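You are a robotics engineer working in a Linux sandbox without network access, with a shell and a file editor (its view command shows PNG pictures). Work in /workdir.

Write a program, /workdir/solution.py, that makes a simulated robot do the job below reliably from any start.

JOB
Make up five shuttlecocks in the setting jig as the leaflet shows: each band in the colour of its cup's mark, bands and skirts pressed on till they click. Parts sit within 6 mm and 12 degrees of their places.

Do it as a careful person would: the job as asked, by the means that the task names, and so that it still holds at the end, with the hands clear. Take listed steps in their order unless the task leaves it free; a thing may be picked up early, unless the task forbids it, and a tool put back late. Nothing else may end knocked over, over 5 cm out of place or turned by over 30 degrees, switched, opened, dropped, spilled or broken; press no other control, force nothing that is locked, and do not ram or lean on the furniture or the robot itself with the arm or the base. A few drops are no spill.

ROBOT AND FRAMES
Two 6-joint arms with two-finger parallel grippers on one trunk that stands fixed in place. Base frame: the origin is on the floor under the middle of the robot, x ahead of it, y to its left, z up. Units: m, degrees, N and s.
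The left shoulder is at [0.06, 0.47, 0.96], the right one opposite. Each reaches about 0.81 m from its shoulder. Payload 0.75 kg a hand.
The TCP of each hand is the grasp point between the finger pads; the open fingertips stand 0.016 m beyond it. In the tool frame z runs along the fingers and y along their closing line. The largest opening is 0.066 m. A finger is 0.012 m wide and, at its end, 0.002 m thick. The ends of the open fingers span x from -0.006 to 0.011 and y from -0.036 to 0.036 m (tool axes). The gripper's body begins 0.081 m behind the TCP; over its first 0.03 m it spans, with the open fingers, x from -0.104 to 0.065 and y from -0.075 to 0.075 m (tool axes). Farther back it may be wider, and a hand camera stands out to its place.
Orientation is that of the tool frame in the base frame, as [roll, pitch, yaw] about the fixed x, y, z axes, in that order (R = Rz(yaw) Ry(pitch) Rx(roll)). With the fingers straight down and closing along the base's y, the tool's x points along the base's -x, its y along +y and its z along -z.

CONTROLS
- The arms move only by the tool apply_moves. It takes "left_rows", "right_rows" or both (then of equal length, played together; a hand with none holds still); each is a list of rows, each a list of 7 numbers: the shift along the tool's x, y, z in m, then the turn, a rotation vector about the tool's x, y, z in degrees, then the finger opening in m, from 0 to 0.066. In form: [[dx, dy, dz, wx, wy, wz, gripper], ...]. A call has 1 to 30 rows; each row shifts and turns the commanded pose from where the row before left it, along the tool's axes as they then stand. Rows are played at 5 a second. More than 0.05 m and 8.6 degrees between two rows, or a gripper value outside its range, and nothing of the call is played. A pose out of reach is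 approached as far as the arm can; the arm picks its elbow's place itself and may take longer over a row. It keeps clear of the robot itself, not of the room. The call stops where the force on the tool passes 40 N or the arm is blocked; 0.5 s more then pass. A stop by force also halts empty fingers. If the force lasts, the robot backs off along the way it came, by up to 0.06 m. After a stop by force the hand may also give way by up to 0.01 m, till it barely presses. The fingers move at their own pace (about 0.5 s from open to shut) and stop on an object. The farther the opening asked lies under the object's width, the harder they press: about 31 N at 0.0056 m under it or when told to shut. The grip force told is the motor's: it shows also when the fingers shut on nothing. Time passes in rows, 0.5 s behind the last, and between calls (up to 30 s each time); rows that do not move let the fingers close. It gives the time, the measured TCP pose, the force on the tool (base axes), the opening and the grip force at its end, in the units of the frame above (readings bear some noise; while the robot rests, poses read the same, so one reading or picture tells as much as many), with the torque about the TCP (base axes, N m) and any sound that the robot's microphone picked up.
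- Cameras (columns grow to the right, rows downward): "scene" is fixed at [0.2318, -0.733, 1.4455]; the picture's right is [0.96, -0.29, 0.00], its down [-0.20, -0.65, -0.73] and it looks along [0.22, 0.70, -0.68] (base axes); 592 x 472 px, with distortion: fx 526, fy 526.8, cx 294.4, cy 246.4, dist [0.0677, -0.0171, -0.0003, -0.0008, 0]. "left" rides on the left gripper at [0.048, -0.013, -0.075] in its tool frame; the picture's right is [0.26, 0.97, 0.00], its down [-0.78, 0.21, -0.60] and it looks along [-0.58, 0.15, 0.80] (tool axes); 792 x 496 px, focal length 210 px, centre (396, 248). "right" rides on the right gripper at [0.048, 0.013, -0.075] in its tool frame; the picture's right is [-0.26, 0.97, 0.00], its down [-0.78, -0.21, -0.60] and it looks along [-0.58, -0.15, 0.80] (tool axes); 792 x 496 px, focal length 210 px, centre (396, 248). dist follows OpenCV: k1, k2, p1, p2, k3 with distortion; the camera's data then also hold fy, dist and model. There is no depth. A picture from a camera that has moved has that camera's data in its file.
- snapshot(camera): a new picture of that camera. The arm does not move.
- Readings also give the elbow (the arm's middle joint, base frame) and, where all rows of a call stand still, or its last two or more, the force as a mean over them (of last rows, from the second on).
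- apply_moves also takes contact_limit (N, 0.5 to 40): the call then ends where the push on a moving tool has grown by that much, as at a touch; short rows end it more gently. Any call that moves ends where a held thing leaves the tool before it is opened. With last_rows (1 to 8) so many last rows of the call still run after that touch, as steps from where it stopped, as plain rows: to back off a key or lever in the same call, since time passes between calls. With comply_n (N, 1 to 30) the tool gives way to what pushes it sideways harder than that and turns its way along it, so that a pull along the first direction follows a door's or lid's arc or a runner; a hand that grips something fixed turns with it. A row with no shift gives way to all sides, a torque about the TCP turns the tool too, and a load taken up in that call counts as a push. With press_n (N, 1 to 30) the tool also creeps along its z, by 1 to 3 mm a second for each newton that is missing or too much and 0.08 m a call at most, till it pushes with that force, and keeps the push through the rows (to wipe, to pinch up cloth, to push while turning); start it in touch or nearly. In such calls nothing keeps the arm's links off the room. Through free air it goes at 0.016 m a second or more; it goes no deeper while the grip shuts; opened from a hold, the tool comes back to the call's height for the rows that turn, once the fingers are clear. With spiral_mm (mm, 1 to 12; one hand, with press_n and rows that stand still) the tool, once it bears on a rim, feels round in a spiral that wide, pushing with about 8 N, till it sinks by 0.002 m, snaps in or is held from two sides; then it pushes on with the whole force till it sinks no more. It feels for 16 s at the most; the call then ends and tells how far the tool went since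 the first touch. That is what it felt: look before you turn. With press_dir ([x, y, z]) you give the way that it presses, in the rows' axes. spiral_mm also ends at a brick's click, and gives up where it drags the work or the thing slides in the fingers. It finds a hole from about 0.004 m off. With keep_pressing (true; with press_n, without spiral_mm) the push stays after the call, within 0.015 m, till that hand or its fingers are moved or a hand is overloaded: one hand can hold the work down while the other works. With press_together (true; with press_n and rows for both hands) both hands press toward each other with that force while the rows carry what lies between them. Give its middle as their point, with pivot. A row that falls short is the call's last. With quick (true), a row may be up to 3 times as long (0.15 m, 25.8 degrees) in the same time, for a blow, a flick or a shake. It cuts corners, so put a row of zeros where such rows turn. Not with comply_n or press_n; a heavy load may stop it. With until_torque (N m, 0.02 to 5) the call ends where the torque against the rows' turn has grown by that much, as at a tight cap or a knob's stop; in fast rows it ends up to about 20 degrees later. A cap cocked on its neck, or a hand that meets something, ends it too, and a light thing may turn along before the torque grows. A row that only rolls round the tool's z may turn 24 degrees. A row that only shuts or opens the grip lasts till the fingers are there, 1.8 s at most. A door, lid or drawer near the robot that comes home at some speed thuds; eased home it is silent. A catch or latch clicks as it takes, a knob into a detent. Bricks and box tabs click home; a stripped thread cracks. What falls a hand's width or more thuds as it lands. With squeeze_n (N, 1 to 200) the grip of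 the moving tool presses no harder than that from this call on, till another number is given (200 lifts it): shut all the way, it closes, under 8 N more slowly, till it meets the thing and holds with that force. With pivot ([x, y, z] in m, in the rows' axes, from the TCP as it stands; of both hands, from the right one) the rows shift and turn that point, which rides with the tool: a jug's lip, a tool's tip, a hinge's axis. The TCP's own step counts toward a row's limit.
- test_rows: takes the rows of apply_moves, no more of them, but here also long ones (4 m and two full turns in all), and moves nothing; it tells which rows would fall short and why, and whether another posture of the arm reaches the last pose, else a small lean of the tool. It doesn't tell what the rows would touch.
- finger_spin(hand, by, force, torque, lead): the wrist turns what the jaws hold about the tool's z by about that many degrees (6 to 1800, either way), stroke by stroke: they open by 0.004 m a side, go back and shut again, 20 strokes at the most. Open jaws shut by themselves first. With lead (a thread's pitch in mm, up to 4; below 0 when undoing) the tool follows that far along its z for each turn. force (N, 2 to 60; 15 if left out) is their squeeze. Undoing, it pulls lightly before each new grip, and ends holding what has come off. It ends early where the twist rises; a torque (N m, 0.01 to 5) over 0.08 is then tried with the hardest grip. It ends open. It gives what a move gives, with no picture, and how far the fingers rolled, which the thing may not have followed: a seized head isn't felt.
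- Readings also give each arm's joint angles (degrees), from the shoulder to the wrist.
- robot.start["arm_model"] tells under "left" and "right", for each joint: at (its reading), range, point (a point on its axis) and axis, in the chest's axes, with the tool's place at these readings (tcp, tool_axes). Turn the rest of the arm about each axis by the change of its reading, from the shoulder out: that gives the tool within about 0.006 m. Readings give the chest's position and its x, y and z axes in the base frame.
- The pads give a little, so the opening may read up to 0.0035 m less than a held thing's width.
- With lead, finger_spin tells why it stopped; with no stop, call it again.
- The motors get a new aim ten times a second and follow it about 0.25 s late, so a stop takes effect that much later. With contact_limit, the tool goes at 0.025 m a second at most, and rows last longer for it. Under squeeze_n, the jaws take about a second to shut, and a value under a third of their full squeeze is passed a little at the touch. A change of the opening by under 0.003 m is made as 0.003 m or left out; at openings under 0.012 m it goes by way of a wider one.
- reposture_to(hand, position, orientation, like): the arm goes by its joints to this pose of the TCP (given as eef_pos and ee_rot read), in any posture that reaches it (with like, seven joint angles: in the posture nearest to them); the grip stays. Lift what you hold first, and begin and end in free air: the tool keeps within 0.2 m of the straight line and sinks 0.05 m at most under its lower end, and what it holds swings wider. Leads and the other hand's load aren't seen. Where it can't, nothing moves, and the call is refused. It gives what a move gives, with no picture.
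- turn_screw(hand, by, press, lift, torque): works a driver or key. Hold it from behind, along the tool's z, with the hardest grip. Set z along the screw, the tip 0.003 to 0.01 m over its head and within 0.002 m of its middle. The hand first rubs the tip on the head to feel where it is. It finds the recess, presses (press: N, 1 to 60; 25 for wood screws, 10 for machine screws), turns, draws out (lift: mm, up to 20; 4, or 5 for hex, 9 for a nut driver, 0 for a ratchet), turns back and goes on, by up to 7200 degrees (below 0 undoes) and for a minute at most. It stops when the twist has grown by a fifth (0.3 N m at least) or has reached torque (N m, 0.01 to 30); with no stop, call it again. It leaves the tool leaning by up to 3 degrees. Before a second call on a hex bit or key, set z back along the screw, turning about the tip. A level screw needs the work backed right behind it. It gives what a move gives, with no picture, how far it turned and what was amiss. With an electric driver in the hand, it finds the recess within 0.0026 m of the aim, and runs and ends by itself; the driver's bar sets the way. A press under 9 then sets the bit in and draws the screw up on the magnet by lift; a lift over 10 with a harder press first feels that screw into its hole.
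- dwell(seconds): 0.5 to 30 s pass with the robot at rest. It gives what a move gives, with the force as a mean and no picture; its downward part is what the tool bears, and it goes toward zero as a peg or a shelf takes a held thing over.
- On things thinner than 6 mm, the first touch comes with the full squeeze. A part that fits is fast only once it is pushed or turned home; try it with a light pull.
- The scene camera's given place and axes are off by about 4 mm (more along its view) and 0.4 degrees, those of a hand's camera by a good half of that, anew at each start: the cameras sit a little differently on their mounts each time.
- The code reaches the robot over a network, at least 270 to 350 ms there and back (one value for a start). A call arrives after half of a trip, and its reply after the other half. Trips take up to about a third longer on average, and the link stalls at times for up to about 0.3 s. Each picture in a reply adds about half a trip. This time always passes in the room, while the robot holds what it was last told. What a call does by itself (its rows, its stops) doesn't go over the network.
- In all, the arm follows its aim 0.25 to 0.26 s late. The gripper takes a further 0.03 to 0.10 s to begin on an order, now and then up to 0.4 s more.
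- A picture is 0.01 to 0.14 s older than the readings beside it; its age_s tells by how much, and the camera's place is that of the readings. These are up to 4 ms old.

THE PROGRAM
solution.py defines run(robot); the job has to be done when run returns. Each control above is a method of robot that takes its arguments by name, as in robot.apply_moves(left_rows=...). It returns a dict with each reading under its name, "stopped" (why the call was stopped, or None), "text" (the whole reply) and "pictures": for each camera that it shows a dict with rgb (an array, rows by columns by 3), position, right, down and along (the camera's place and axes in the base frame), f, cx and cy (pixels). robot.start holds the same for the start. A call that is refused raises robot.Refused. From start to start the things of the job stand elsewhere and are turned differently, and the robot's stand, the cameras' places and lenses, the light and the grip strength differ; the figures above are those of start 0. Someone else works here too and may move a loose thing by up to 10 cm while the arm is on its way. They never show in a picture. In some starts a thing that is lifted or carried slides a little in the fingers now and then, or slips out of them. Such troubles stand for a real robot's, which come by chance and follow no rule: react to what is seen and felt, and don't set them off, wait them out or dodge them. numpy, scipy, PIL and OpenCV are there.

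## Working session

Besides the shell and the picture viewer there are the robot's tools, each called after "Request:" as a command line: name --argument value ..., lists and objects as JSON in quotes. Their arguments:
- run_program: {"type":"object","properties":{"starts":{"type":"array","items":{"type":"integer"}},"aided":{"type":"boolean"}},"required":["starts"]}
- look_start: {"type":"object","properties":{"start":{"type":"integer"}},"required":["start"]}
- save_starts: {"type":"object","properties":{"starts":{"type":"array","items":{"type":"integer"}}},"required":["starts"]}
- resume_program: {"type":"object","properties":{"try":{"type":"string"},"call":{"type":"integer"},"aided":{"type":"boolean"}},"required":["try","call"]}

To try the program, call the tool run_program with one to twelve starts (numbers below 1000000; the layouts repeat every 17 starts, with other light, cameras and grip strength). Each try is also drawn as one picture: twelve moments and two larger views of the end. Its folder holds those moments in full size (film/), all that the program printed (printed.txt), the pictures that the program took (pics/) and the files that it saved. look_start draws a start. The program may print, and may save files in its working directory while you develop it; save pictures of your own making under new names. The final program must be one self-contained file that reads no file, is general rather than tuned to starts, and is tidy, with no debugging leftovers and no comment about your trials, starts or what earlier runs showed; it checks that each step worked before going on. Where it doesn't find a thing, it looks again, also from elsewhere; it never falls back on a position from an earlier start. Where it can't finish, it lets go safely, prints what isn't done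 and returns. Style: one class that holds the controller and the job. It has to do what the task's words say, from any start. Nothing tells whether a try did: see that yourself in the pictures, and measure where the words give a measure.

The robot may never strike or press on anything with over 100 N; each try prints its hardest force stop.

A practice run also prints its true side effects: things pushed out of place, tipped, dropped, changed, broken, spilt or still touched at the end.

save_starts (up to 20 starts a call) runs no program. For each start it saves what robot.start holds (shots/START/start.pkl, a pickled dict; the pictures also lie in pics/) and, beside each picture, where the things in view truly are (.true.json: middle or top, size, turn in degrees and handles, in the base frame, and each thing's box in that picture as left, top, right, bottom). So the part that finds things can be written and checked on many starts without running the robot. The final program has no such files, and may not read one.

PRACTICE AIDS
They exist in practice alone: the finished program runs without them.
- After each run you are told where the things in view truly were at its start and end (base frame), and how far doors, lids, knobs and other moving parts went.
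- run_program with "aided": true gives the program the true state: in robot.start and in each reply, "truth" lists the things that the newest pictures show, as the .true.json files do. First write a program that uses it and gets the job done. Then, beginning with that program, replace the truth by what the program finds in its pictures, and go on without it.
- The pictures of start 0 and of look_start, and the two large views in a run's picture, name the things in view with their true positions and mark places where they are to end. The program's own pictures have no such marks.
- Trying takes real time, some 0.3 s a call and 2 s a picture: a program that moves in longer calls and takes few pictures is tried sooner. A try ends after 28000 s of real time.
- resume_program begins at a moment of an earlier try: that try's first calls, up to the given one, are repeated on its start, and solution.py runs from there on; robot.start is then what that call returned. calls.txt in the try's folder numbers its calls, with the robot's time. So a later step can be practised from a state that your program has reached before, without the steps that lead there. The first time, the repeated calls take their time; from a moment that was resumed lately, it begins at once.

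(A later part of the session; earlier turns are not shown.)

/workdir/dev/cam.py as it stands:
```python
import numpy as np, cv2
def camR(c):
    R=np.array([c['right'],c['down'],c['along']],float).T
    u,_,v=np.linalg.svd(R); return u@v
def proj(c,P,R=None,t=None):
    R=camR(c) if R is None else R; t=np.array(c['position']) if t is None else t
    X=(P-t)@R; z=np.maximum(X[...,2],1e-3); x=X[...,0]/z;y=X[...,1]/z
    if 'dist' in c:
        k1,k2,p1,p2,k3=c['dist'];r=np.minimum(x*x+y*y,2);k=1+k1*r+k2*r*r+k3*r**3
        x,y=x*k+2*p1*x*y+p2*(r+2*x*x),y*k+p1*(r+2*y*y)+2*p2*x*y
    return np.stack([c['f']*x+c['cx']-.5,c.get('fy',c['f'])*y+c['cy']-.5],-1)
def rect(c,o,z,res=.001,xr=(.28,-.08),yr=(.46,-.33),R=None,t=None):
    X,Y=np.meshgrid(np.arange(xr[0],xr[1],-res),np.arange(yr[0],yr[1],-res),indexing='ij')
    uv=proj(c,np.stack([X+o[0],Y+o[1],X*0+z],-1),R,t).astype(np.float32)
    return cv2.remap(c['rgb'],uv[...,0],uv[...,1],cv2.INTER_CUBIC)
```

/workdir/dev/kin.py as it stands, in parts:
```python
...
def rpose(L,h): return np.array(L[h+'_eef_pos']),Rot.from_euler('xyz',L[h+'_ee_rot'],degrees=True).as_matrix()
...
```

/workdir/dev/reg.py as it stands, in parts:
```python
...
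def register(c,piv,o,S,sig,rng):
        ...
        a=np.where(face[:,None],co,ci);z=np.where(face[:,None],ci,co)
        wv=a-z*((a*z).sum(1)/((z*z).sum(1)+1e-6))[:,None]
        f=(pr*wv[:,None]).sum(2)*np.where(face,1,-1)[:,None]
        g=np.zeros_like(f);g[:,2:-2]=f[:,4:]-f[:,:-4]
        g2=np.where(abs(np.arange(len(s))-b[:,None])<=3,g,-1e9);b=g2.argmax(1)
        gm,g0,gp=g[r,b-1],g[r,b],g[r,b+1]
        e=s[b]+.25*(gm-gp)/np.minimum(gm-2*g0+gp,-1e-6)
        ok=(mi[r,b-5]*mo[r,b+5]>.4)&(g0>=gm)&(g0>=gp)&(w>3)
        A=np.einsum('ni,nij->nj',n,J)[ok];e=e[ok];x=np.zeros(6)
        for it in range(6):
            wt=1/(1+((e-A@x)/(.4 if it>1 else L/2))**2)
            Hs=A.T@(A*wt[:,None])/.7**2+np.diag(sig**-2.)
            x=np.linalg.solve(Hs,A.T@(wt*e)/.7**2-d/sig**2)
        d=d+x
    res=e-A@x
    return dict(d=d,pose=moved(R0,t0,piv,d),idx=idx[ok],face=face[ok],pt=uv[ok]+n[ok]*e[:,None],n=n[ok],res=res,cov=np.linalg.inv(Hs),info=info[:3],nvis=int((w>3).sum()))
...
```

View /workdir/pics/a.png

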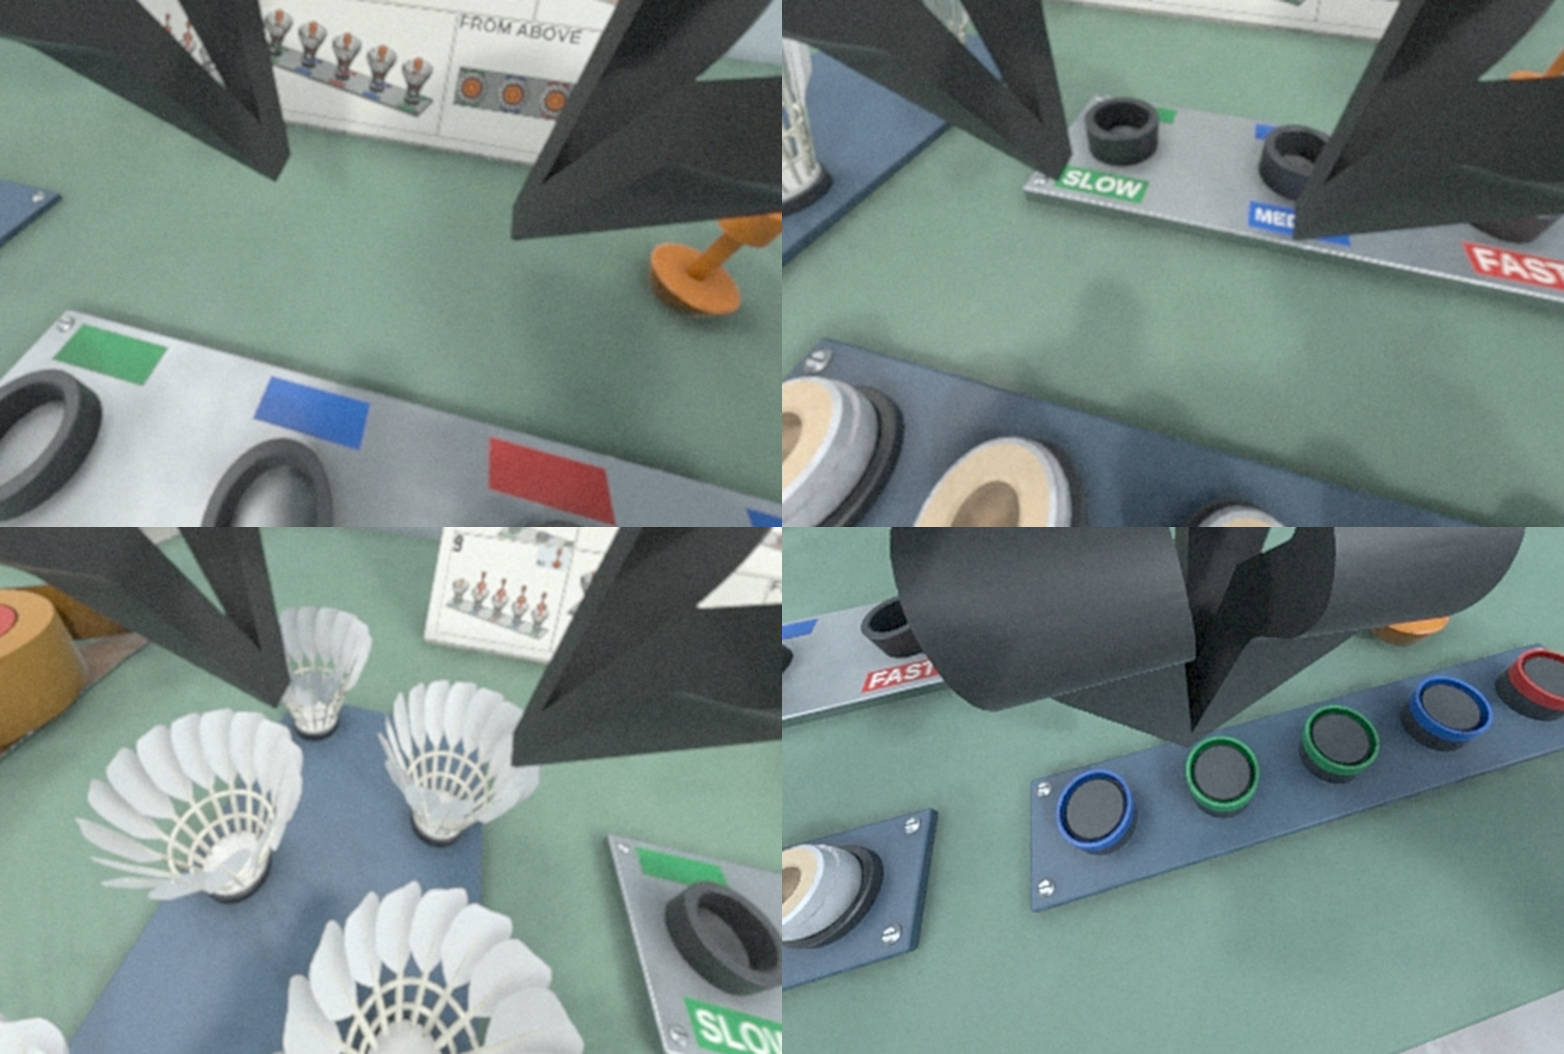

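```bash
cd /workdir && python - <<'E'
import pickle,numpy as np,glob,sys
sys.path.insert(0,'dev')
from cam import *; from kin import *
d=pickle.load(open('shots/0/start.pkl','rb'))
for h in('left','right'):
    m=d['arm_model'][h]; print({k:(v if k!='joints' else None) for k,v in m.items()} if isinstance(m,dict) else m)
    for j in m.get('joints',[]): print(j)
print(d.keys()); print({k:v for k,v in d['pictures']['scene'].items() if k!='rgb'}); print({k:v for k,v in d['pictures']['left'].items() if k!='rgb'})
mounts={}
fs=set()
for f in sorted(glob.glob('/workdir/shots/*/start.pkl')):
    d=pickle.load(open(f,'rb'))
    for h in('left','right'):
        c=d['pictures'][h];p,R=rpose(d,h);mounts.setdefault(h,[]).append((R.T@camR(c),R.T@(c['position']-p))); fs.add((c['f'],c['cx'],c['cy']))
for h in mounts: print(h,Rot.from_matrix([m[0] for m in mounts[h]]).mean().as_euler('ZXZ',degrees=True),Rot.from_matrix([m[0] for m in mounts[h]]).mean().as_matrix().round(3),np.mean([m[1] for m in mounts[h]],0)*1000,np.std([m[1] for m in mounts[h]],0)*1000)
print(fs)
l=pickle.load(open('runs/008_start5/log.pkl','rb'))
print([x for x in l if x['kind']=='move'][3]['res']['text'])
print([x for x in l if x['kind']=='snap'][3]['res']['truth'][:2])
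E
cd dev && python em.py | grep -E "bg |sd"
```

```text
{'at': [50.78, 10.13, 0.0, 83.05, -0.04, 87.84, 50.57], 'range': [[-175.0, 175.0], [-104.0, 70.0], [0.0, 0.0], [2.0, 178.0], [-175.0, 175.0], [-105.0, 126.0], [-175.0, 175.0]], 'point': [[0.06, 0.47, -0.048], [0.06, 0.47, 0.0], [0.06, 0.47, 0.0], [0.1304, 0.3837, 0.2848], [0.2567, 0.229, 0.2737], [0.3198, 0.1516, 0.2682], [0.3187, 0.1531, 0.1634]], 'axis': [[0.0, 0.0, -1.0], [0.7747, 0.6323, 0.0], [0.0, 0.0, 0.0], [0.7747, 0.6323, 0.0], [-0.6313, 0.7735, 0.0556], [0.7748, 0.6323, 0.0008], [0.0107, -0.0143, 0.9998]], 'slides': [False, False, False, False, False, False, False], 'tcp': [0.3178, 0.1545, 0.0685], 'tool_axes': [[-0.9999, 0.0029, 0.0099], [0.003, 0.9999, 0.0142], [-0.0099, 0.0143, -0.9999]]}
{'at': [60.4, 14.6, 0.0, 71.5, 0.01, 94.86, 60.16], 'range': [[-175.0, 175.0], [-104.0, 70.0], [0.0, 0.0], [2.0, 178.0], [-175.0, 175.0], [-105.0, 126.0], [-175.0, 175.0]], 'point': [[0.06, -0.47, -0.0481], [0.06, -0.47, 0.0], [0.06, -0.47, 0.0], [0.1258, -0.3542, 0.2753], [0.2244, -0.1807, 0.2889], [0.2736, -0.0939, 0.2957], [0.2728, -0.0954, 0.191]], 'axis': [[0.0, 0.0, 1.0], [-0.8695, 0.4939, 0.0], [0.0, 0.0, 0.0], [-0.8695, 0.4939, 0.0], [0.4928, 0.8675, 0.068], [-0.8695, 0.4939, 0.0002], [-0.0085, -0.0145, -0.9999]], 'slides': [False, False, False, False, False, False, False], 'tcp': [0.272, -0.0968, 0.096], 'tool_axes': [[-1.0, -0.0033, 0.0078], [-0.0034, 0.9999, -0.0144], [-0.0077, -0.0145, -0.9999]]}
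dict_keys(['stopped', 'text', 'clock', 'left_eef_pos', 'left_ee_rot', 'left_wrist_force', 'left_moment', 'left_width', 'left_grasp_force', 'left_joint angles', 'left_elbow', 'right_eef_pos', 'right_ee_rot', 'right_wrist_force', 'right_moment', 'right_width', 'right_grasp_force', 'right_joint angles', 'right_elbow', 'chest position', 'chest axes', 'pictures', 'arm_model'])
{'position': array([ 0.2318, -0.733 ,  1.4455]), 'right': array([ 0.9558, -0.2939,  0.    ]), 'down': array([-0.1994, -0.6487, -0.7344]), 'along': array([ 0.2158,  0.702 , -0.6787]), 'f': 526.0, 'cx': 294.4, 'cy': 246.4, 'fy': 526.8, 'dist': array([ 0.0677, -0.0171, -0.0003, -0.0008,  0.    ]), 'model': 'radial', 'age_s': 0.078}
{'position': array([0.2709, 0.1413, 1.1035]), 'right': array([-0.2528,  0.9674,  0.0162]), 'down': array([0.782 , 0.1945, 0.5921]), 'along': array([ 0.5697,  0.1623, -0.8057]), 'f': 209.6, 'cx': 396.0, 'cy': 248.0, 'age_s': 0.021}
left [-104.83102755   36.62593416 -179.99194301] [[ 0.256 -0.776 -0.577]
 [ 0.967  0.205  0.153]
 [-0.    -0.597  0.803]] [ 47.59892005 -12.2463322  -74.86950493] [0.16224961 0.16064902 0.17277212]
right [-75.15375768  36.62567611 179.99031777] [[-0.256 -0.776 -0.577]
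 [ 0.967 -0.205 -0.153]
 [ 0.    -0.597  0.803]] [ 47.57662217  11.98250374 -74.36401688] [0.1779445  0.11343168 0.14466288]
{(209.6, 396.0, 248.0)}
clock: 8.1
left_eef_pos: [0.2798, 0.0356, 0.8796]
left_ee_rot: [179.5, 29.8, 116.7]
left_wrist_force: [-3.8, 7.7, 0.3]
left_moment: [0.15, 0.11, 0.02]
left_width: 0.0659
left_grasp_force: 0.1
left_joint angles: [63.4, 17.0, 0.0, 109.0, -1.3, 24.2, 1.2]
left_elbow: [0.1251, 0.3411, 1.2291]
right_eef_pos: [0.3612, -0.1401, 0.8644]
right_ee_rot: [-179.8, 0.3, -132.5]
right_wrist_force: [0.5, 0.4, 3.7]
right_moment: [-0.17, 0.25, -0.03]
right_width: 0.0659
right_grasp_force: 0.1
right_joint angles: [47.7, 25.1, 0.0, 93.1, -0.2, 61.5, 0.3]
right_elbow: [0.182, -0.3362, 1.206]
left joints allow a turn about the tool's z of: [170.0, -170.0]
chest position: [0.0, 0.0001, 0.96]
chest axes: [[1.0, 0.0, 0.0], [0.0, 1.0, 0.0], [0.0, 0.0, 1.0]]
[{'name': 'blank cork', 'centre': [0.335, 0.166, 0.757], 'size': [0.026, 0.026, 0.023], 'yaw': -90.0, 'tilt': 0, 'foot_top_z': [0.746, 0.769]}, {'name': 'setting cone', 'centre': [0.594, -0.219, 0.775], 'size': [0.037, 0.037, 0.07], 'yaw': -132.0, 'tilt': 0, 'foot_top_z': [0.74, 0.81]}]
1 l bg  [0.32 0.17 0.2  0.09 0.12 0.08] [-0.  -0.8  0.1  0.  -0.1  2.3  0.4 -0.8  0.1 -0.3 -0.2 -1.2  0.1  0.7  0.  -0.  -0.2]
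  sd [0.29 0.26 0.27 0.08 0.18 0.04] 0.1652153954941368
1 r bg  [0.26 0.15 0.35 0.06 0.37 0.03] [-0.4 -0.  -1.   1.1 -2.6 -1.5 -0.7 -0.6  0.1 -7.4 -0.3 -1.1  0.1  0.6 -0.   0.  -0. ]
  sd [0.28 0.21 0.27 0.07 0.15 0.04] 0.15476990005967112
11 l bg  [0.38 0.3  0.32 0.16 0.22 0.11] [-1.5  0.3  0.1  4.4 -1.6 -0.9 -0.5  2.7  0.8 -3.1 -2.5 -1.2  0.1 -0.3  0.  -0.1 -0.1]
  sd [0.24 0.25 0.25 0.08 0.15 0.04] 0.1505428809062942
11 r bg  [0.16 0.15 0.29 0.07 0.18 0.07] [-1.4  0.9 -0.4  4.4 -1.8  0.8  3.2  0.1 -0.6 -3.7 -2.1  0.8  0.4  0.  -0.  -0.  -0.1]
  sd [0.24 0.2  0.29 0.06 0.15 0.03] 0.15199592938168321
3 l bg  [0.29 0.3  0.18 0.08 0.11 0.08] [ 0.9  0.6  0.1 -2.8  2.1 -0.5  2.2 -0.1 -2.   4.5  0.7 -0.4 -0.2 -0.2 -0.  -0.  -0.3]
  sd [0.32 0.19 0.24 0.07 0.17 0.04] 0.14854836839880958
3 r bg  [0.33 0.14 0.42 0.18 0.46 0.1 ] [ 0.7 -0.5 -0.3 -1.9  2.6 -0.9  0.8 -1.8 -2.   4.3  1.6 -1.2 -0.4  0.6 -0.   0.  -0.4]
  sd [0.33 0.21 0.28 0.07 0.15 0.05] 0.14062638718676318
```

```bash
mkdir -p /workdir/src && cd /workdir && cat > src/a_geom.py <<'E'
"""Makes up five shuttlecocks in the setting jig: cork, band, skirt, then the cone.

Lengths are in mm, angles in radians and poses are 4 x 4 matrices. The job is planned in the station's
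frame: its origin lies on the table in line with the cork and band trays, x points to the jig, z up.
"""
from types import SimpleNamespace

import cv2
import numpy as np
from scipy.spatial.transform import Rotation

DEG = np.pi / 180
UP = np.array([0., 0., 1.])


# ---------------------------------------------------------------- poses and kinematics

SHOULDER = {'left': np.array([60., 470., 960.]), 'right': np.array([60., -470., 960.])}
UPPER_ARM, FOREARM, HAND = 305.85, 300., 199.7
OPEN = 66.


def turn(vector):
    return cv2.Rodrigues(np.array(vector, float))[0]


def about_y(angle):
    return turn([0, angle, 0])


def about_z(angle):
    return turn([0, 0, angle])


def pose(place=(0, 0, 0), axes=np.eye(3)):
    result = np.eye(4)
    result[:3, :3], result[:3, 3] = axes, place
    return result


def inverse(frame):
    return pose(-frame[:3, 3] @ frame[:3, :3], frame[:3, :3].T)


def apply(frame, points):
    return np.asarray(points, float) @ frame[:3, :3].T + frame[:3, 3]


def lifted(frame, height):
    return pose(height * UP) @ frame


def nudge(step):
    """The pose that shifts by step[:3] and turns by the rotation vector step[3:]."""
    return pose(step[:3], turn(step[3:]))


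def between(first, second):
    """The shift and the turn from one pose to another, in the axes that both are given in."""
    turned = Rotation.from_matrix(second[:3, :3] @ first[:3, :3].T).as_rotvec()
    return np.r_[second[:3, 3] - first[:3, 3], turned]


def length(vectors):
    return np.linalg.norm(vectors, axis=-1)


def unit(vectors):
    return vectors / np.maximum(length(vectors), 1e-9)[..., None]


def spread(*sigmas):
    return np.diag(np.square(np.hstack(sigmas), dtype=float))


def forward(joints):
    """The tool's pose from the shoulder, and its Jacobian."""
    waist = about_z(joints[0])
    upper, fore = waist @ about_y(joints[1]), waist @ about_y(joints[1] + joints[2])
    rolled = fore @ about_z(joints[3])
    axes = rolled @ about_y(joints[4]) @ about_z(joints[5])
    elbow = UPPER_ARM * upper[:, 2]
    wrist = elbow + FOREARM * fore[:, 2]
    tcp = wrist + HAND * axes[:, 2]
    lines = np.array([UP, waist[:, 1], waist[:, 1], fore[:, 2], rolled[:, 1], axes[:, 2]])
    levers = np.array([tcp, tcp, tcp - elbow] + 3 * [tcp - wrist])
    return pose(tcp, axes), np.c_[np.cross(lines, levers), lines].T


def backward(tool):
    """The joints for a pose from the shoulder; the elbow is never stretched out straight."""
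    wrist = tool[:3, 3] - HAND * tool[:3, 2]
    waist = np.arctan2(wrist[1], wrist[0])
    elbow = np.arccos(np.clip((wrist @ wrist - UPPER_ARM ** 2 - FOREARM ** 2) / (2 * UPPER_ARM * FOREARM), -.9, .975))
    shoulder = (np.arctan2(length(wrist[:2]), wrist[2])
                - np.arctan2(FOREARM * np.sin(elbow), UPPER_ARM + FOREARM * np.cos(elbow)))
    rest = (about_z(waist) @ about_y(shoulder + elbow)).T @ tool[:3, :3]
    roll, pitch = np.arctan2(rest[1, 2], rest[0, 2]), np.arccos(np.clip(rest[2, 2], -1, 1))
    if abs(roll) > 110 * DEG:
        roll, pitch = roll - np.sign(roll) * np.pi, -pitch
    rest = (about_z(roll) @ about_y(pitch)).T @ rest
    return np.array([waist, shoulder, elbow, roll, pitch, np.arctan2(rest[1, 0], rest[0, 0])])


def weight_on(joints):
    """How much of the arm's weight each joint bears, on a scale of about one."""
    upper, fore = joints[1], joints[1] + joints[2]
    roll, pitch = joints[3:5]
    hand = np.sin(fore) * np.cos(pitch) + np.cos(fore) * np.cos(roll) * np.sin(pitch)
    elbow = .7 * np.sin(fore) + .2 * hand
    return np.array([0, np.sin(upper) + elbow, elbow, -np.sin(fore) * np.sin(roll) * np.sin(pitch),
                     np.cos(fore) * np.sin(pitch) + np.sin(fore) * np.cos(roll) * np.cos(pitch), 0])
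E
cat > src/b_model.py <<'E'


# ---------------------------------------------------------------- what the station and the hand look like

TABLE_HEIGHT = 740.
CUPS = [np.array([130., y]) for y in (188, 104, 20, -64, -148)]
SEATS = {'cork': [np.array([0., y]) for y in (216, 168, 120, 72, 24)],
         'band': [np.array([0., y]) for y in (-74, -122, -170, -218, -266)],
         'skirt': [np.array(xy, float) for xy in ((65, 308), (155, 308), (20, 392), (110, 392), (200, 392))]}
# Plates: middle, half size, height of the top and of the edge that faces a camera, colour, colour around.
PLATES = [((130, 20), (39.9, 199.9), 6.1, 4.6, 'pale', 'table'), ((0, 120), (24, 125), 4, .3, 'tray', 'table'),
          ((0, -170), (24, 125), 4, .3, 'tray', 'table'), ((110, 350), (114, 66), 4, .3, 'tray', 'table')]
MARKS = [(cup + (side, 0), (6.9, 19.9), 6.9, 6.9, 'mark', 'pale') for cup in CUPS for side in (29, -29)]

# Colours as log(G / R) and log(B / G), counted from the table's, and how far they may stray.
HUES = {'table': (0, 0, .2), 'tray': (0, .5, .35), 'pale': (-.29, .24, .22), 'red': (-1.6, .25, .9),
        'green': (.7, -.4, .65), 'blue': (.45, .9, .6), 'orange': (-1.1, -.8, .8), 'tan': (-.55, -.05, .3)}
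LAYERS = [*HUES, 'mark', 'dark']

HAND_CAMERA = {'left': pose((47.6, -12.25, -74.87), about_z(-14.83 * DEG) @ about_y(-36.63 * DEG) @ about_z(90 * DEG)),
               'right': pose((47.58, 11.98, -74.36), about_z(14.84 * DEG) @ about_y(-36.63 * DEG) @ about_z(90 * DEG))}
# The finger on the tool's +y side, counted from its pad: its crisp edges, and the corners of a hull round it.
FINGER_EDGES = [((-2.9, .27, 12.65), (-23.03, 5.79, -43.85), 24), ((5.1, .03, 16.11), (.55, -.03, 16.02), 4),
                ((15.74, 17.85, -21.53), (8.83, 3.84, 11.83), 16)]
FINGER_HULL = np.array([(-2, 0, 16), (8, 0, 16), (8, 2.1, 16), (-2, 2.1, 16), (-26, 6.4, -51), (29, 6, -51),
                        (17, 20, -25), (-15, 27, -40), (19, 27, -38)], float)


def layer(name):
    """The index of a colour layer of a picture; 'not red' stands for all that isn't red."""
    return LAYERS.index(name[4:]) + len(LAYERS) if name.startswith('not ') else LAYERS.index(name)


def station_edges():
    """Points along the plates' edges: x, y, both heights, outward direction, depth of the plate, both layers."""
    rows = []
    for middle, half, top, facing, inside, outside in PLATES + MARKS:
        for out in np.array([(1, 0), (-1, 0), (0, 1), (0, -1)]):
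            along = abs(out[::-1])
            count = int(along @ half / (2.2 if inside == 'mark' else 3.5))
            for share in (np.arange(count) + .7) / (count + .4) * 2 - 1:
                rows.append([*(middle + (out + share * along) * half), top, facing, *out, abs(out) @ half,
                             layer(inside), layer(outside)])
    return np.array(rows)


STATION_EDGES = station_edges()
E
cat > src/c_vision.py <<'E'


# ---------------------------------------------------------------- pictures

def develop(picture, table=None):
    """Turns a picture into a pinhole view with soft colour layers; table is the table's hue, if it is known."""
    focal = np.array([picture['f'], picture.get('fy', picture['f'])])
    centre = np.array([picture['cx'], picture['cy']]) - .5
    rgb = np.asarray(picture['rgb'], np.float32)
    if 'dist' in picture:
        lens = np.array([[focal[0], 0, centre[0]], [0, focal[1], centre[1]], [0, 0, 1]])
        rgb = cv2.undistort(rgb, lens, np.array(picture['dist'], float))
    rgb = cv2.GaussianBlur(rgb, (0, 0), .8)
    red, green, blue = cv2.split(np.log(rgb + 4))
    first, second = green - red, blue - green
    bare = (first - second > .25) & (first > 0) & (second < .1) & (rgb[..., 1] > 45)
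    if table is not None:
        bare &= np.hypot(first - table[0], second - table[1]) < .15
    if bare.sum() > 3000:
        table = [float(np.median(channel[bare][::7])) for channel in (first, second, rgb[..., 1])]
    table = table or [.29, -.24, 120.]
    first, second = first - table[0], second - table[1]
    light = np.maximum(np.maximum(rgb[..., 0], rgb[..., 1]), rgb[..., 2]) / table[2]
    lit = np.clip((light - .25) / .15, 0, 1)
    maps = {name: np.clip(2 - 2 / stray * cv2.magnitude(first - a, second - b), 0, 1) * lit
            for name, (a, b, stray) in HUES.items()}
    maps['mark'] = np.maximum(np.maximum(maps['red'], maps['green']), maps['blue'])
    maps['dark'] = np.clip((.65 - light) / .15, 0, 1)
    return SimpleNamespace(rgb=rgb, light=light, layers=np.array([maps[name] for name in LAYERS]), table=table,
                           focal=focal, centre=centre, clear=np.pad(np.ones(np.subtract(light.shape, 2), np.uint8), 1))


def project(view, points):
    """The pixels of points that are given in the camera's frame."""
    return points[..., :2] / np.maximum(points[..., 2:], 1.) * view.focal + view.centre


def fill_hull(mask, pixels, value=1):
    corners = cv2.convexHull(np.round(np.clip(pixels, -9000, 9000) * 8).astype(np.int32))
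    cv2.fillConvexPoly(mask, corners, value, cv2.LINE_8, 3)


def hide(view, points):
    """Marks the hull of points in the camera's frame as covered, so that nothing is looked for there."""
    mask = np.zeros_like(view.clear)
    fill_hull(mask, project(view, points))
    view.clear = view.clear & ~cv2.dilate(mask, np.ones((5, 5), np.uint8))


def share(view, pixels, layers):
    """How far the pixels belong to the given layers; zero outside the picture and where it is covered."""
    row = np.clip(pixels[..., 1] + .5, 0, view.clear.shape[0] - 1).astype(int)
    column = np.clip(pixels[..., 0] + .5, 0, view.clear.shape[1] - 1).astype(int)
    return abs((layers >= len(LAYERS)) - view.layers[layers % len(LAYERS), row, column]) * view.clear[row, column]


def sample(image, pixels):
    return cv2.remap(image, pixels.astype(np.float32), None, cv2.INTER_LINEAR, borderMode=cv2.BORDER_REPLICATE)


def pixel_motion(view, frame, points):
    """The pixels of points that ride on a frame, and how they move when that frame is nudged."""
    seen = apply(frame, points)
    depth = np.maximum(seen[:, 2], 1.)[:, None, None]
    shift = (frame[:2, :3] - seen[:, :2, None] / depth * frame[2, :3]) * view.focal[:, None] / depth
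    return project(view, seen), np.concatenate([shift, np.cross(points[:, None], shift)], 2)


def edge_set(view, frame, points, along, inside, outside, depth=50., slop=.1, shaded=0):
    """Describes the edge points that lie in the picture; seen along an edge, its inside is to the right.

    depth tells how far the inside colour goes on and slop how well the edge is known, both in mm. shaded is 1
    where shadows may fall outside the edge, and -1 where they may lie inside it.
    """
    pixels, motion = pixel_motion(view, frame, points)
    distance = apply(frame, points)[:, 2]
    keep = (distance > 20) & (abs(pixels - view.centre) < view.centre + 20).all(1)
    normal = unit(np.einsum('nij,nj->ni', motion[:, :, :3], along)[:, ::-1] * (1, -1))
    scale = view.focal[0] / np.maximum(distance, 1)
    fields = dict(inside=inside, outside=outside, depth=depth * scale, sigma=np.hypot(.6, slop * scale), shaded=shaded)
    return SimpleNamespace(points=points[keep], pixels=pixels[keep], motion=motion[keep], normal=normal[keep],
                           **{name: np.broadcast_to(value, keep.shape)[keep] for name, value in fields.items()})


def find_edges(view, edges, reach):
    """How many pixels outward each edge truly lies, and whether it was found."""
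    steps = np.arange(-reach - 4, reach + 4.1, .5)
    line = edges.pixels[:, None] + steps[:, None] * edges.normal[:, None]
    aside = edges.normal[:, None, ::-1] * (1., -1.)
    colours = sample(view.rgb, line) + sample(view.rgb, line + aside) + sample(view.rgb, line - aside)
    inner, outer = share(view, line, edges.inside[:, None]), share(view, line, edges.outside[:, None])
    each, index = np.arange(len(line)), np.arange(8, len(steps) - 8)
    match = inner[:, index - 5] * outer[:, index + 5]
    nearest = index[(match - .01 * abs(steps[index])).argmax(1)]
    match = match * (abs(index - nearest[:, None]) < 10)
    at = np.clip(np.round(match @ index / np.maximum(match.sum(1), 1e-6)).astype(int), index[0], index[-1])
    found = inner[each, at - 5] * outer[each, at + 5] > .4
    within, without = colours[each, at - 5], colours[each, at + 5]
    shadow = unit(np.where(edges.shaded[:, None] > 0, without, within)) * abs(edges.shaded[:, None])
    contrast = without - within
    contrast = contrast - shadow * (contrast * shadow).sum(1, keepdims=True)
    level = np.einsum('nsc,nc->ns', colours, contrast)
    slope = np.pad(level[:, 4:] - level[:, :-4], ((0, 0), (2, 2)))
    at = np.where(abs(np.arange(len(steps)) - at[:, None]) <= 4, slope, -np.inf).argmax(1)
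    before, peak, after = slope[each, at - 1], slope[each, at], slope[each, at + 1]
    found &= (peak >= before) & (peak >= after) & (edges.depth > 3)
    return steps[at] + np.clip(.25 * (before - after) / np.minimum(before - 2 * peak + after, -1e-6), -.5, .5), found


def rough_fit(view, frame, doubt, outline):
    """Searches the likely nudges of a frame for the one that puts the right colours on both sides of its edges."""
    random = np.random.default_rng(0)
    step, scatter, weight = np.zeros(6), doubt, np.linalg.inv(doubt)
    for count, margin in ((2500, 10), (800, 7), (600, 5), (500, 4), (500, 3)):
        edges = outline(view, frame @ nudge(step))
        wander = np.einsum('nij,jk,nik->n', edges.motion, doubt, edges.motion) ** .5
        if not len(wander) or np.percentile(wander, 80) < .6 * margin:
            continue
        some = slice(None, None, 1 + len(wander) // 350)
        tries = random.standard_normal((count, 6)) @ np.linalg.cholesky(scatter).T
        tries[0] = 0
        pixels = (edges.pixels[some] + np.tensordot(tries, edges.motion[some], (1, 2))).astype(np.float32)
        out = (np.clip(edges.depth, 1.5, margin)[:, None] * edges.normal)[some].astype(np.float32)
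        score = (share(view, pixels - out, edges.inside[some]) * share(view, pixels + out, edges.outside[some])).sum(1)
        best = tries[np.argsort(.5 * ((tries + step) @ weight * (tries + step)).sum(1) - score)[:25]]
        step, scatter = step + best[0], (best - best[0]).T @ (best - best[0]) / len(best) + .003 * doubt
    return step


def fit(view, frame, doubt, outline, finder=find_edges):
    """Finds the nudge that lays an outline onto the picture, and the doubt that is left about it."""
    step, weight = rough_fit(view, frame, doubt, outline), np.linalg.inv(doubt)
    for reach in (5, 3, 2, 2):
        edges = outline(view, frame @ nudge(step))
        if len(edges.pixels) < 5:
            return SimpleNamespace(step=np.zeros(6), doubt=doubt, hits=0, quality=0.)
        offset, found = finder(view, edges, reach)
        rows = np.einsum('ni,nij->nj', edges.normal, edges.motion) / edges.sigma[:, None]
        offset, change = offset / edges.sigma, np.zeros(6)
        for width in (reach, reach, 1.5, 1., .8, .8):
            trust = found / (1 + ((offset - rows @ change) / width) ** 2)
            known = rows.T @ (rows * trust[:, None]) + weight
            change = np.linalg.solve(known, rows.T @ (trust * offset) - weight @ step)
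        step = step + change
    close = found & (abs(offset - rows @ change) < 1.5)
    visible = share(view, edges.pixels, 0) + share(view, edges.pixels, len(LAYERS))
    return SimpleNamespace(step=step, doubt=np.linalg.inv(known), hits=int(close.sum()),
                           quality=close.sum() / max(visible @ (edges.depth > 3), 1), edges=edges, found=found,
                           offset=offset * edges.sigma, rest=(offset - rows @ change) * edges.sigma)


def station_outline(tool):
    """The station's edges as they ride on a frame whose pose in the station is believed to be tool."""
    def outline(view, frame):
        table = STATION_EDGES
        eye = (tool @ inverse(frame))[:3, 3]
        facing = ((eye[:2] - table[:, :2]) * table[:, 4:6]).sum(1) > 0
        side = facing & (table[:, 2] != table[:, 3])
        points = np.c_[table[:, :2], np.where(facing, table[:, 3], table[:, 2])]
        along = np.c_[table[:, 5], -table[:, 4], np.zeros(len(table))]
        slant = length(np.cross(unit(eye - points), np.c_[table[:, 4:6], np.zeros(len(table))]))
        return edge_set(view, frame, apply(inverse(tool), points), along @ tool[:3, :3], table[:, 7].astype(int),
                        table[:, 8].astype(int), table[:, 6] * slant, np.where(side, .8, .2), np.where(side, -1, 1))
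    return outline


def finger_outline(opening):
    points, along = [], []
    for side in (1, -1):
        for start, end, count in FINGER_EDGES:
            points += list((np.linspace(start, end, count) + (0, opening / 2, 0)) * (1, side, 1))
            along += count * [np.subtract(start, end) * (1, side, 1) * side]
    return lambda view, frame: edge_set(view, frame, np.array(points), np.array(along), layer('dark'), layer('not dark'))
E
cat > dev/t1.py <<'E'
import pickle,glob,time,sys
exec(open('/workdir/src/a_geom.py').read()+open('/workdir/src/b_model.py').read()+open('/workdir/src/c_vision.py').read())
sys.path.insert(0,'/workdir/dev'); from mont import mont
np.set_printoptions(suppress=True,linewidth=250,precision=2)
print(HAND_CAMERA)
S=[]
for f in sorted(glob.glob('/workdir/shots/*/start.pkl'))[:12]:
    d=pickle.load(open(f,'rb'))
    for h in('left','right'):
        t=time.time();v=develop(d['pictures'][h]);t1=time.time()
        r=fit(v,inverse(HAND_CAMERA[h]),spread([2.5]*3,[.25*DEG]*3),finger_outline(66))
        print(h,r.step[:3],r.step[3:]/DEG,r.hits,round(r.quality,2),np.sqrt(np.diag(r.doubt))[:3],np.median(abs(r.rest[r.found])).round(2),round(t1-t,2),round(time.time()-t1,2),np.round(v.table,2))
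E
python dev/t1.py
```

```text
{'left': array([[  0.26,  -0.78,  -0.58,  47.6 ],
       [  0.97,   0.21,   0.15, -12.25],
       [  0.  ,  -0.6 ,   0.8 , -74.87],
       [  0.  ,   0.  ,   0.  ,   1.  ]]), 'right': array([[ -0.26,  -0.78,  -0.58,  47.58],
       [  0.97,  -0.21,  -0.15,  11.98],
       [  0.  ,  -0.6 ,   0.8 , -74.36],
       [  0.  ,   0.  ,   0.  ,   1.  ]])}
left [ 3.99 -1.7  -2.46] [0.18 0.06 0.02] 82 0.93 [0.07 0.06 0.17] 0.07 0.03 0.02 [ 0.27 -0.09 99.75]
right [-0.17  1.54  1.74] [-0.14 -0.1   0.03] 86 0.98 [0.07 0.06 0.18] 0.08 0.03 0.01 [  0.29  -0.08 122.47]
left [-0.93  1.44 -2.09] [ 0.09 -0.05 -0.01] 79 0.9 [0.08 0.06 0.17] 0.11 0.01 0.01 [  0.25  -0.13 157.57]
right [ 1.88 -0.35 -1.39] [-0.04 -0.04  0.14] 83 0.94 [0.07 0.06 0.17] 0.07 0.01 0.01 [  0.32  -0.09 126.26]
left [ 1.06 -1.09 -0.96] [-0.11  0.    0.11] 82 0.93 [0.07 0.06 0.17] 0.07 0.01 0.01 [  0.29  -0.09 134.22]
right [-3.55  0.34  2.3 ] [ 0.09 -0.13 -0.11] 86 0.98 [0.07 0.06 0.18] 0.06 0.01 0.01 [  0.27  -0.12 113.41]
left [ 1.01 -3.82 -3.85] [ 0.11 -0.12  0.16] 84 0.95 [0.07 0.06 0.17] 0.11 0.01 0.01 [  0.3   -0.16 103.08]
right [-4.86 -0.92 -0.06] [ 0.02 -0.12  0.08] 83 0.94 [0.08 0.06 0.18] 0.07 0.01 0.02 [  0.22  -0.2  107.62]
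left [ 0.37 -2.59 -0.06] [-0.02 -0.18  0.15] 83 0.94 [0.07 0.06 0.18] 0.09 0.02 0.01 [  0.29  -0.1  129.39]
right [ 2.03 -2.63  0.55] [ 0.06  0.24 -0.07] 85 0.97 [0.07 0.06 0.17] 0.07 0.01 0.01 [  0.27  -0.07 144.48]
left [-0.36  3.26 -1.87] [0.08 0.07 0.01] 83 0.94 [0.07 0.06 0.18] 0.09 0.01 0.01 [ 0.26 -0.12 91.43]
right [ 3.24 -0.95 -1.96] [0.04 0.06 0.14] 84 0.95 [0.07 0.06 0.16] 0.07 0.01 0.01 [  0.3   -0.12 104.08]
left [-1.01  2.38  1.39] [-0.16  0.06  0.06] 84 0.95 [0.08 0.06 0.18] 0.06 0.01 0.01 [  0.23  -0.16 109.09]
right [-2.42 -1.24  1.3 ] [-0.26 -0.03  0.02] 87 0.99 [0.07 0.06 0.18] 0.06 0.01 0.01 [  0.24  -0.14 112.94]
left [-2.21 -0.79  1.11] [ 0.33 -0.03 -0.08] 85 0.97 [0.07 0.06 0.18] 0.08 0.01 0.02 [  0.24  -0.17 111.24]
right [-1.37  1.98  3.73] [0.04 0.1  0.  ] 87 0.99 [0.07 0.06 0.18] 0.05 0.01 0.01 [  0.22  -0.17 110.6 ]
left [0.2  1.53 0.17] [0.08 0.01 0.01] 80 0.91 [0.07 0.06 0.18] 0.06 0.01 0.01 [  0.25  -0.1  134.03]
right [-1.07 -1.    1.23] [-0.08 -0.17 -0.04] 85 0.97 [0.07 0.06 0.18] 0.06 0.01 0.02 [  0.24  -0.11 147.59]
left [ 3.2   0.47 -3.77] [-0.01 -0.03  0.06] 84 0.95 [0.07 0.05 0.16] 0.06 0.01 0.02 [  0.25  -0.13 119.16]
right [-2.98 -1.69  2.45] [-0.03  0.01 -0.05] 86 0.98 [0.08 0.06 0.18] 0.05 0.01 0.01 [  0.25  -0.13 132.5 ]
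left [-2.14 -0.44  3.77] [ 0.02 -0.07  0.22] 85 0.97 [0.07 0.06 0.19] 0.07 0.01 0.01 [  0.17  -0.16 122.45]
right [ 1.12 -2.01 -2.6 ] [0.07 0.04 0.11] 79 0.9 [0.07 0.06 0.18] 0.07 0.01 0.01 [  0.19  -0.17 108.94]
left [ 0.44 -0.08  1.16] [ 0.1  -0.17 -0.09] 84 0.95 [0.07 0.06 0.18] 0.08 0.01 0.01 [  0.21  -0.16 111.59]
right [ 5.55 -1.44 -2.17] [-0.06  0.03 -0.15] 84 0.95 [0.06 0.05 0.16] 0.07 0.01 0.01 [  0.2   -0.17 109.93]
```

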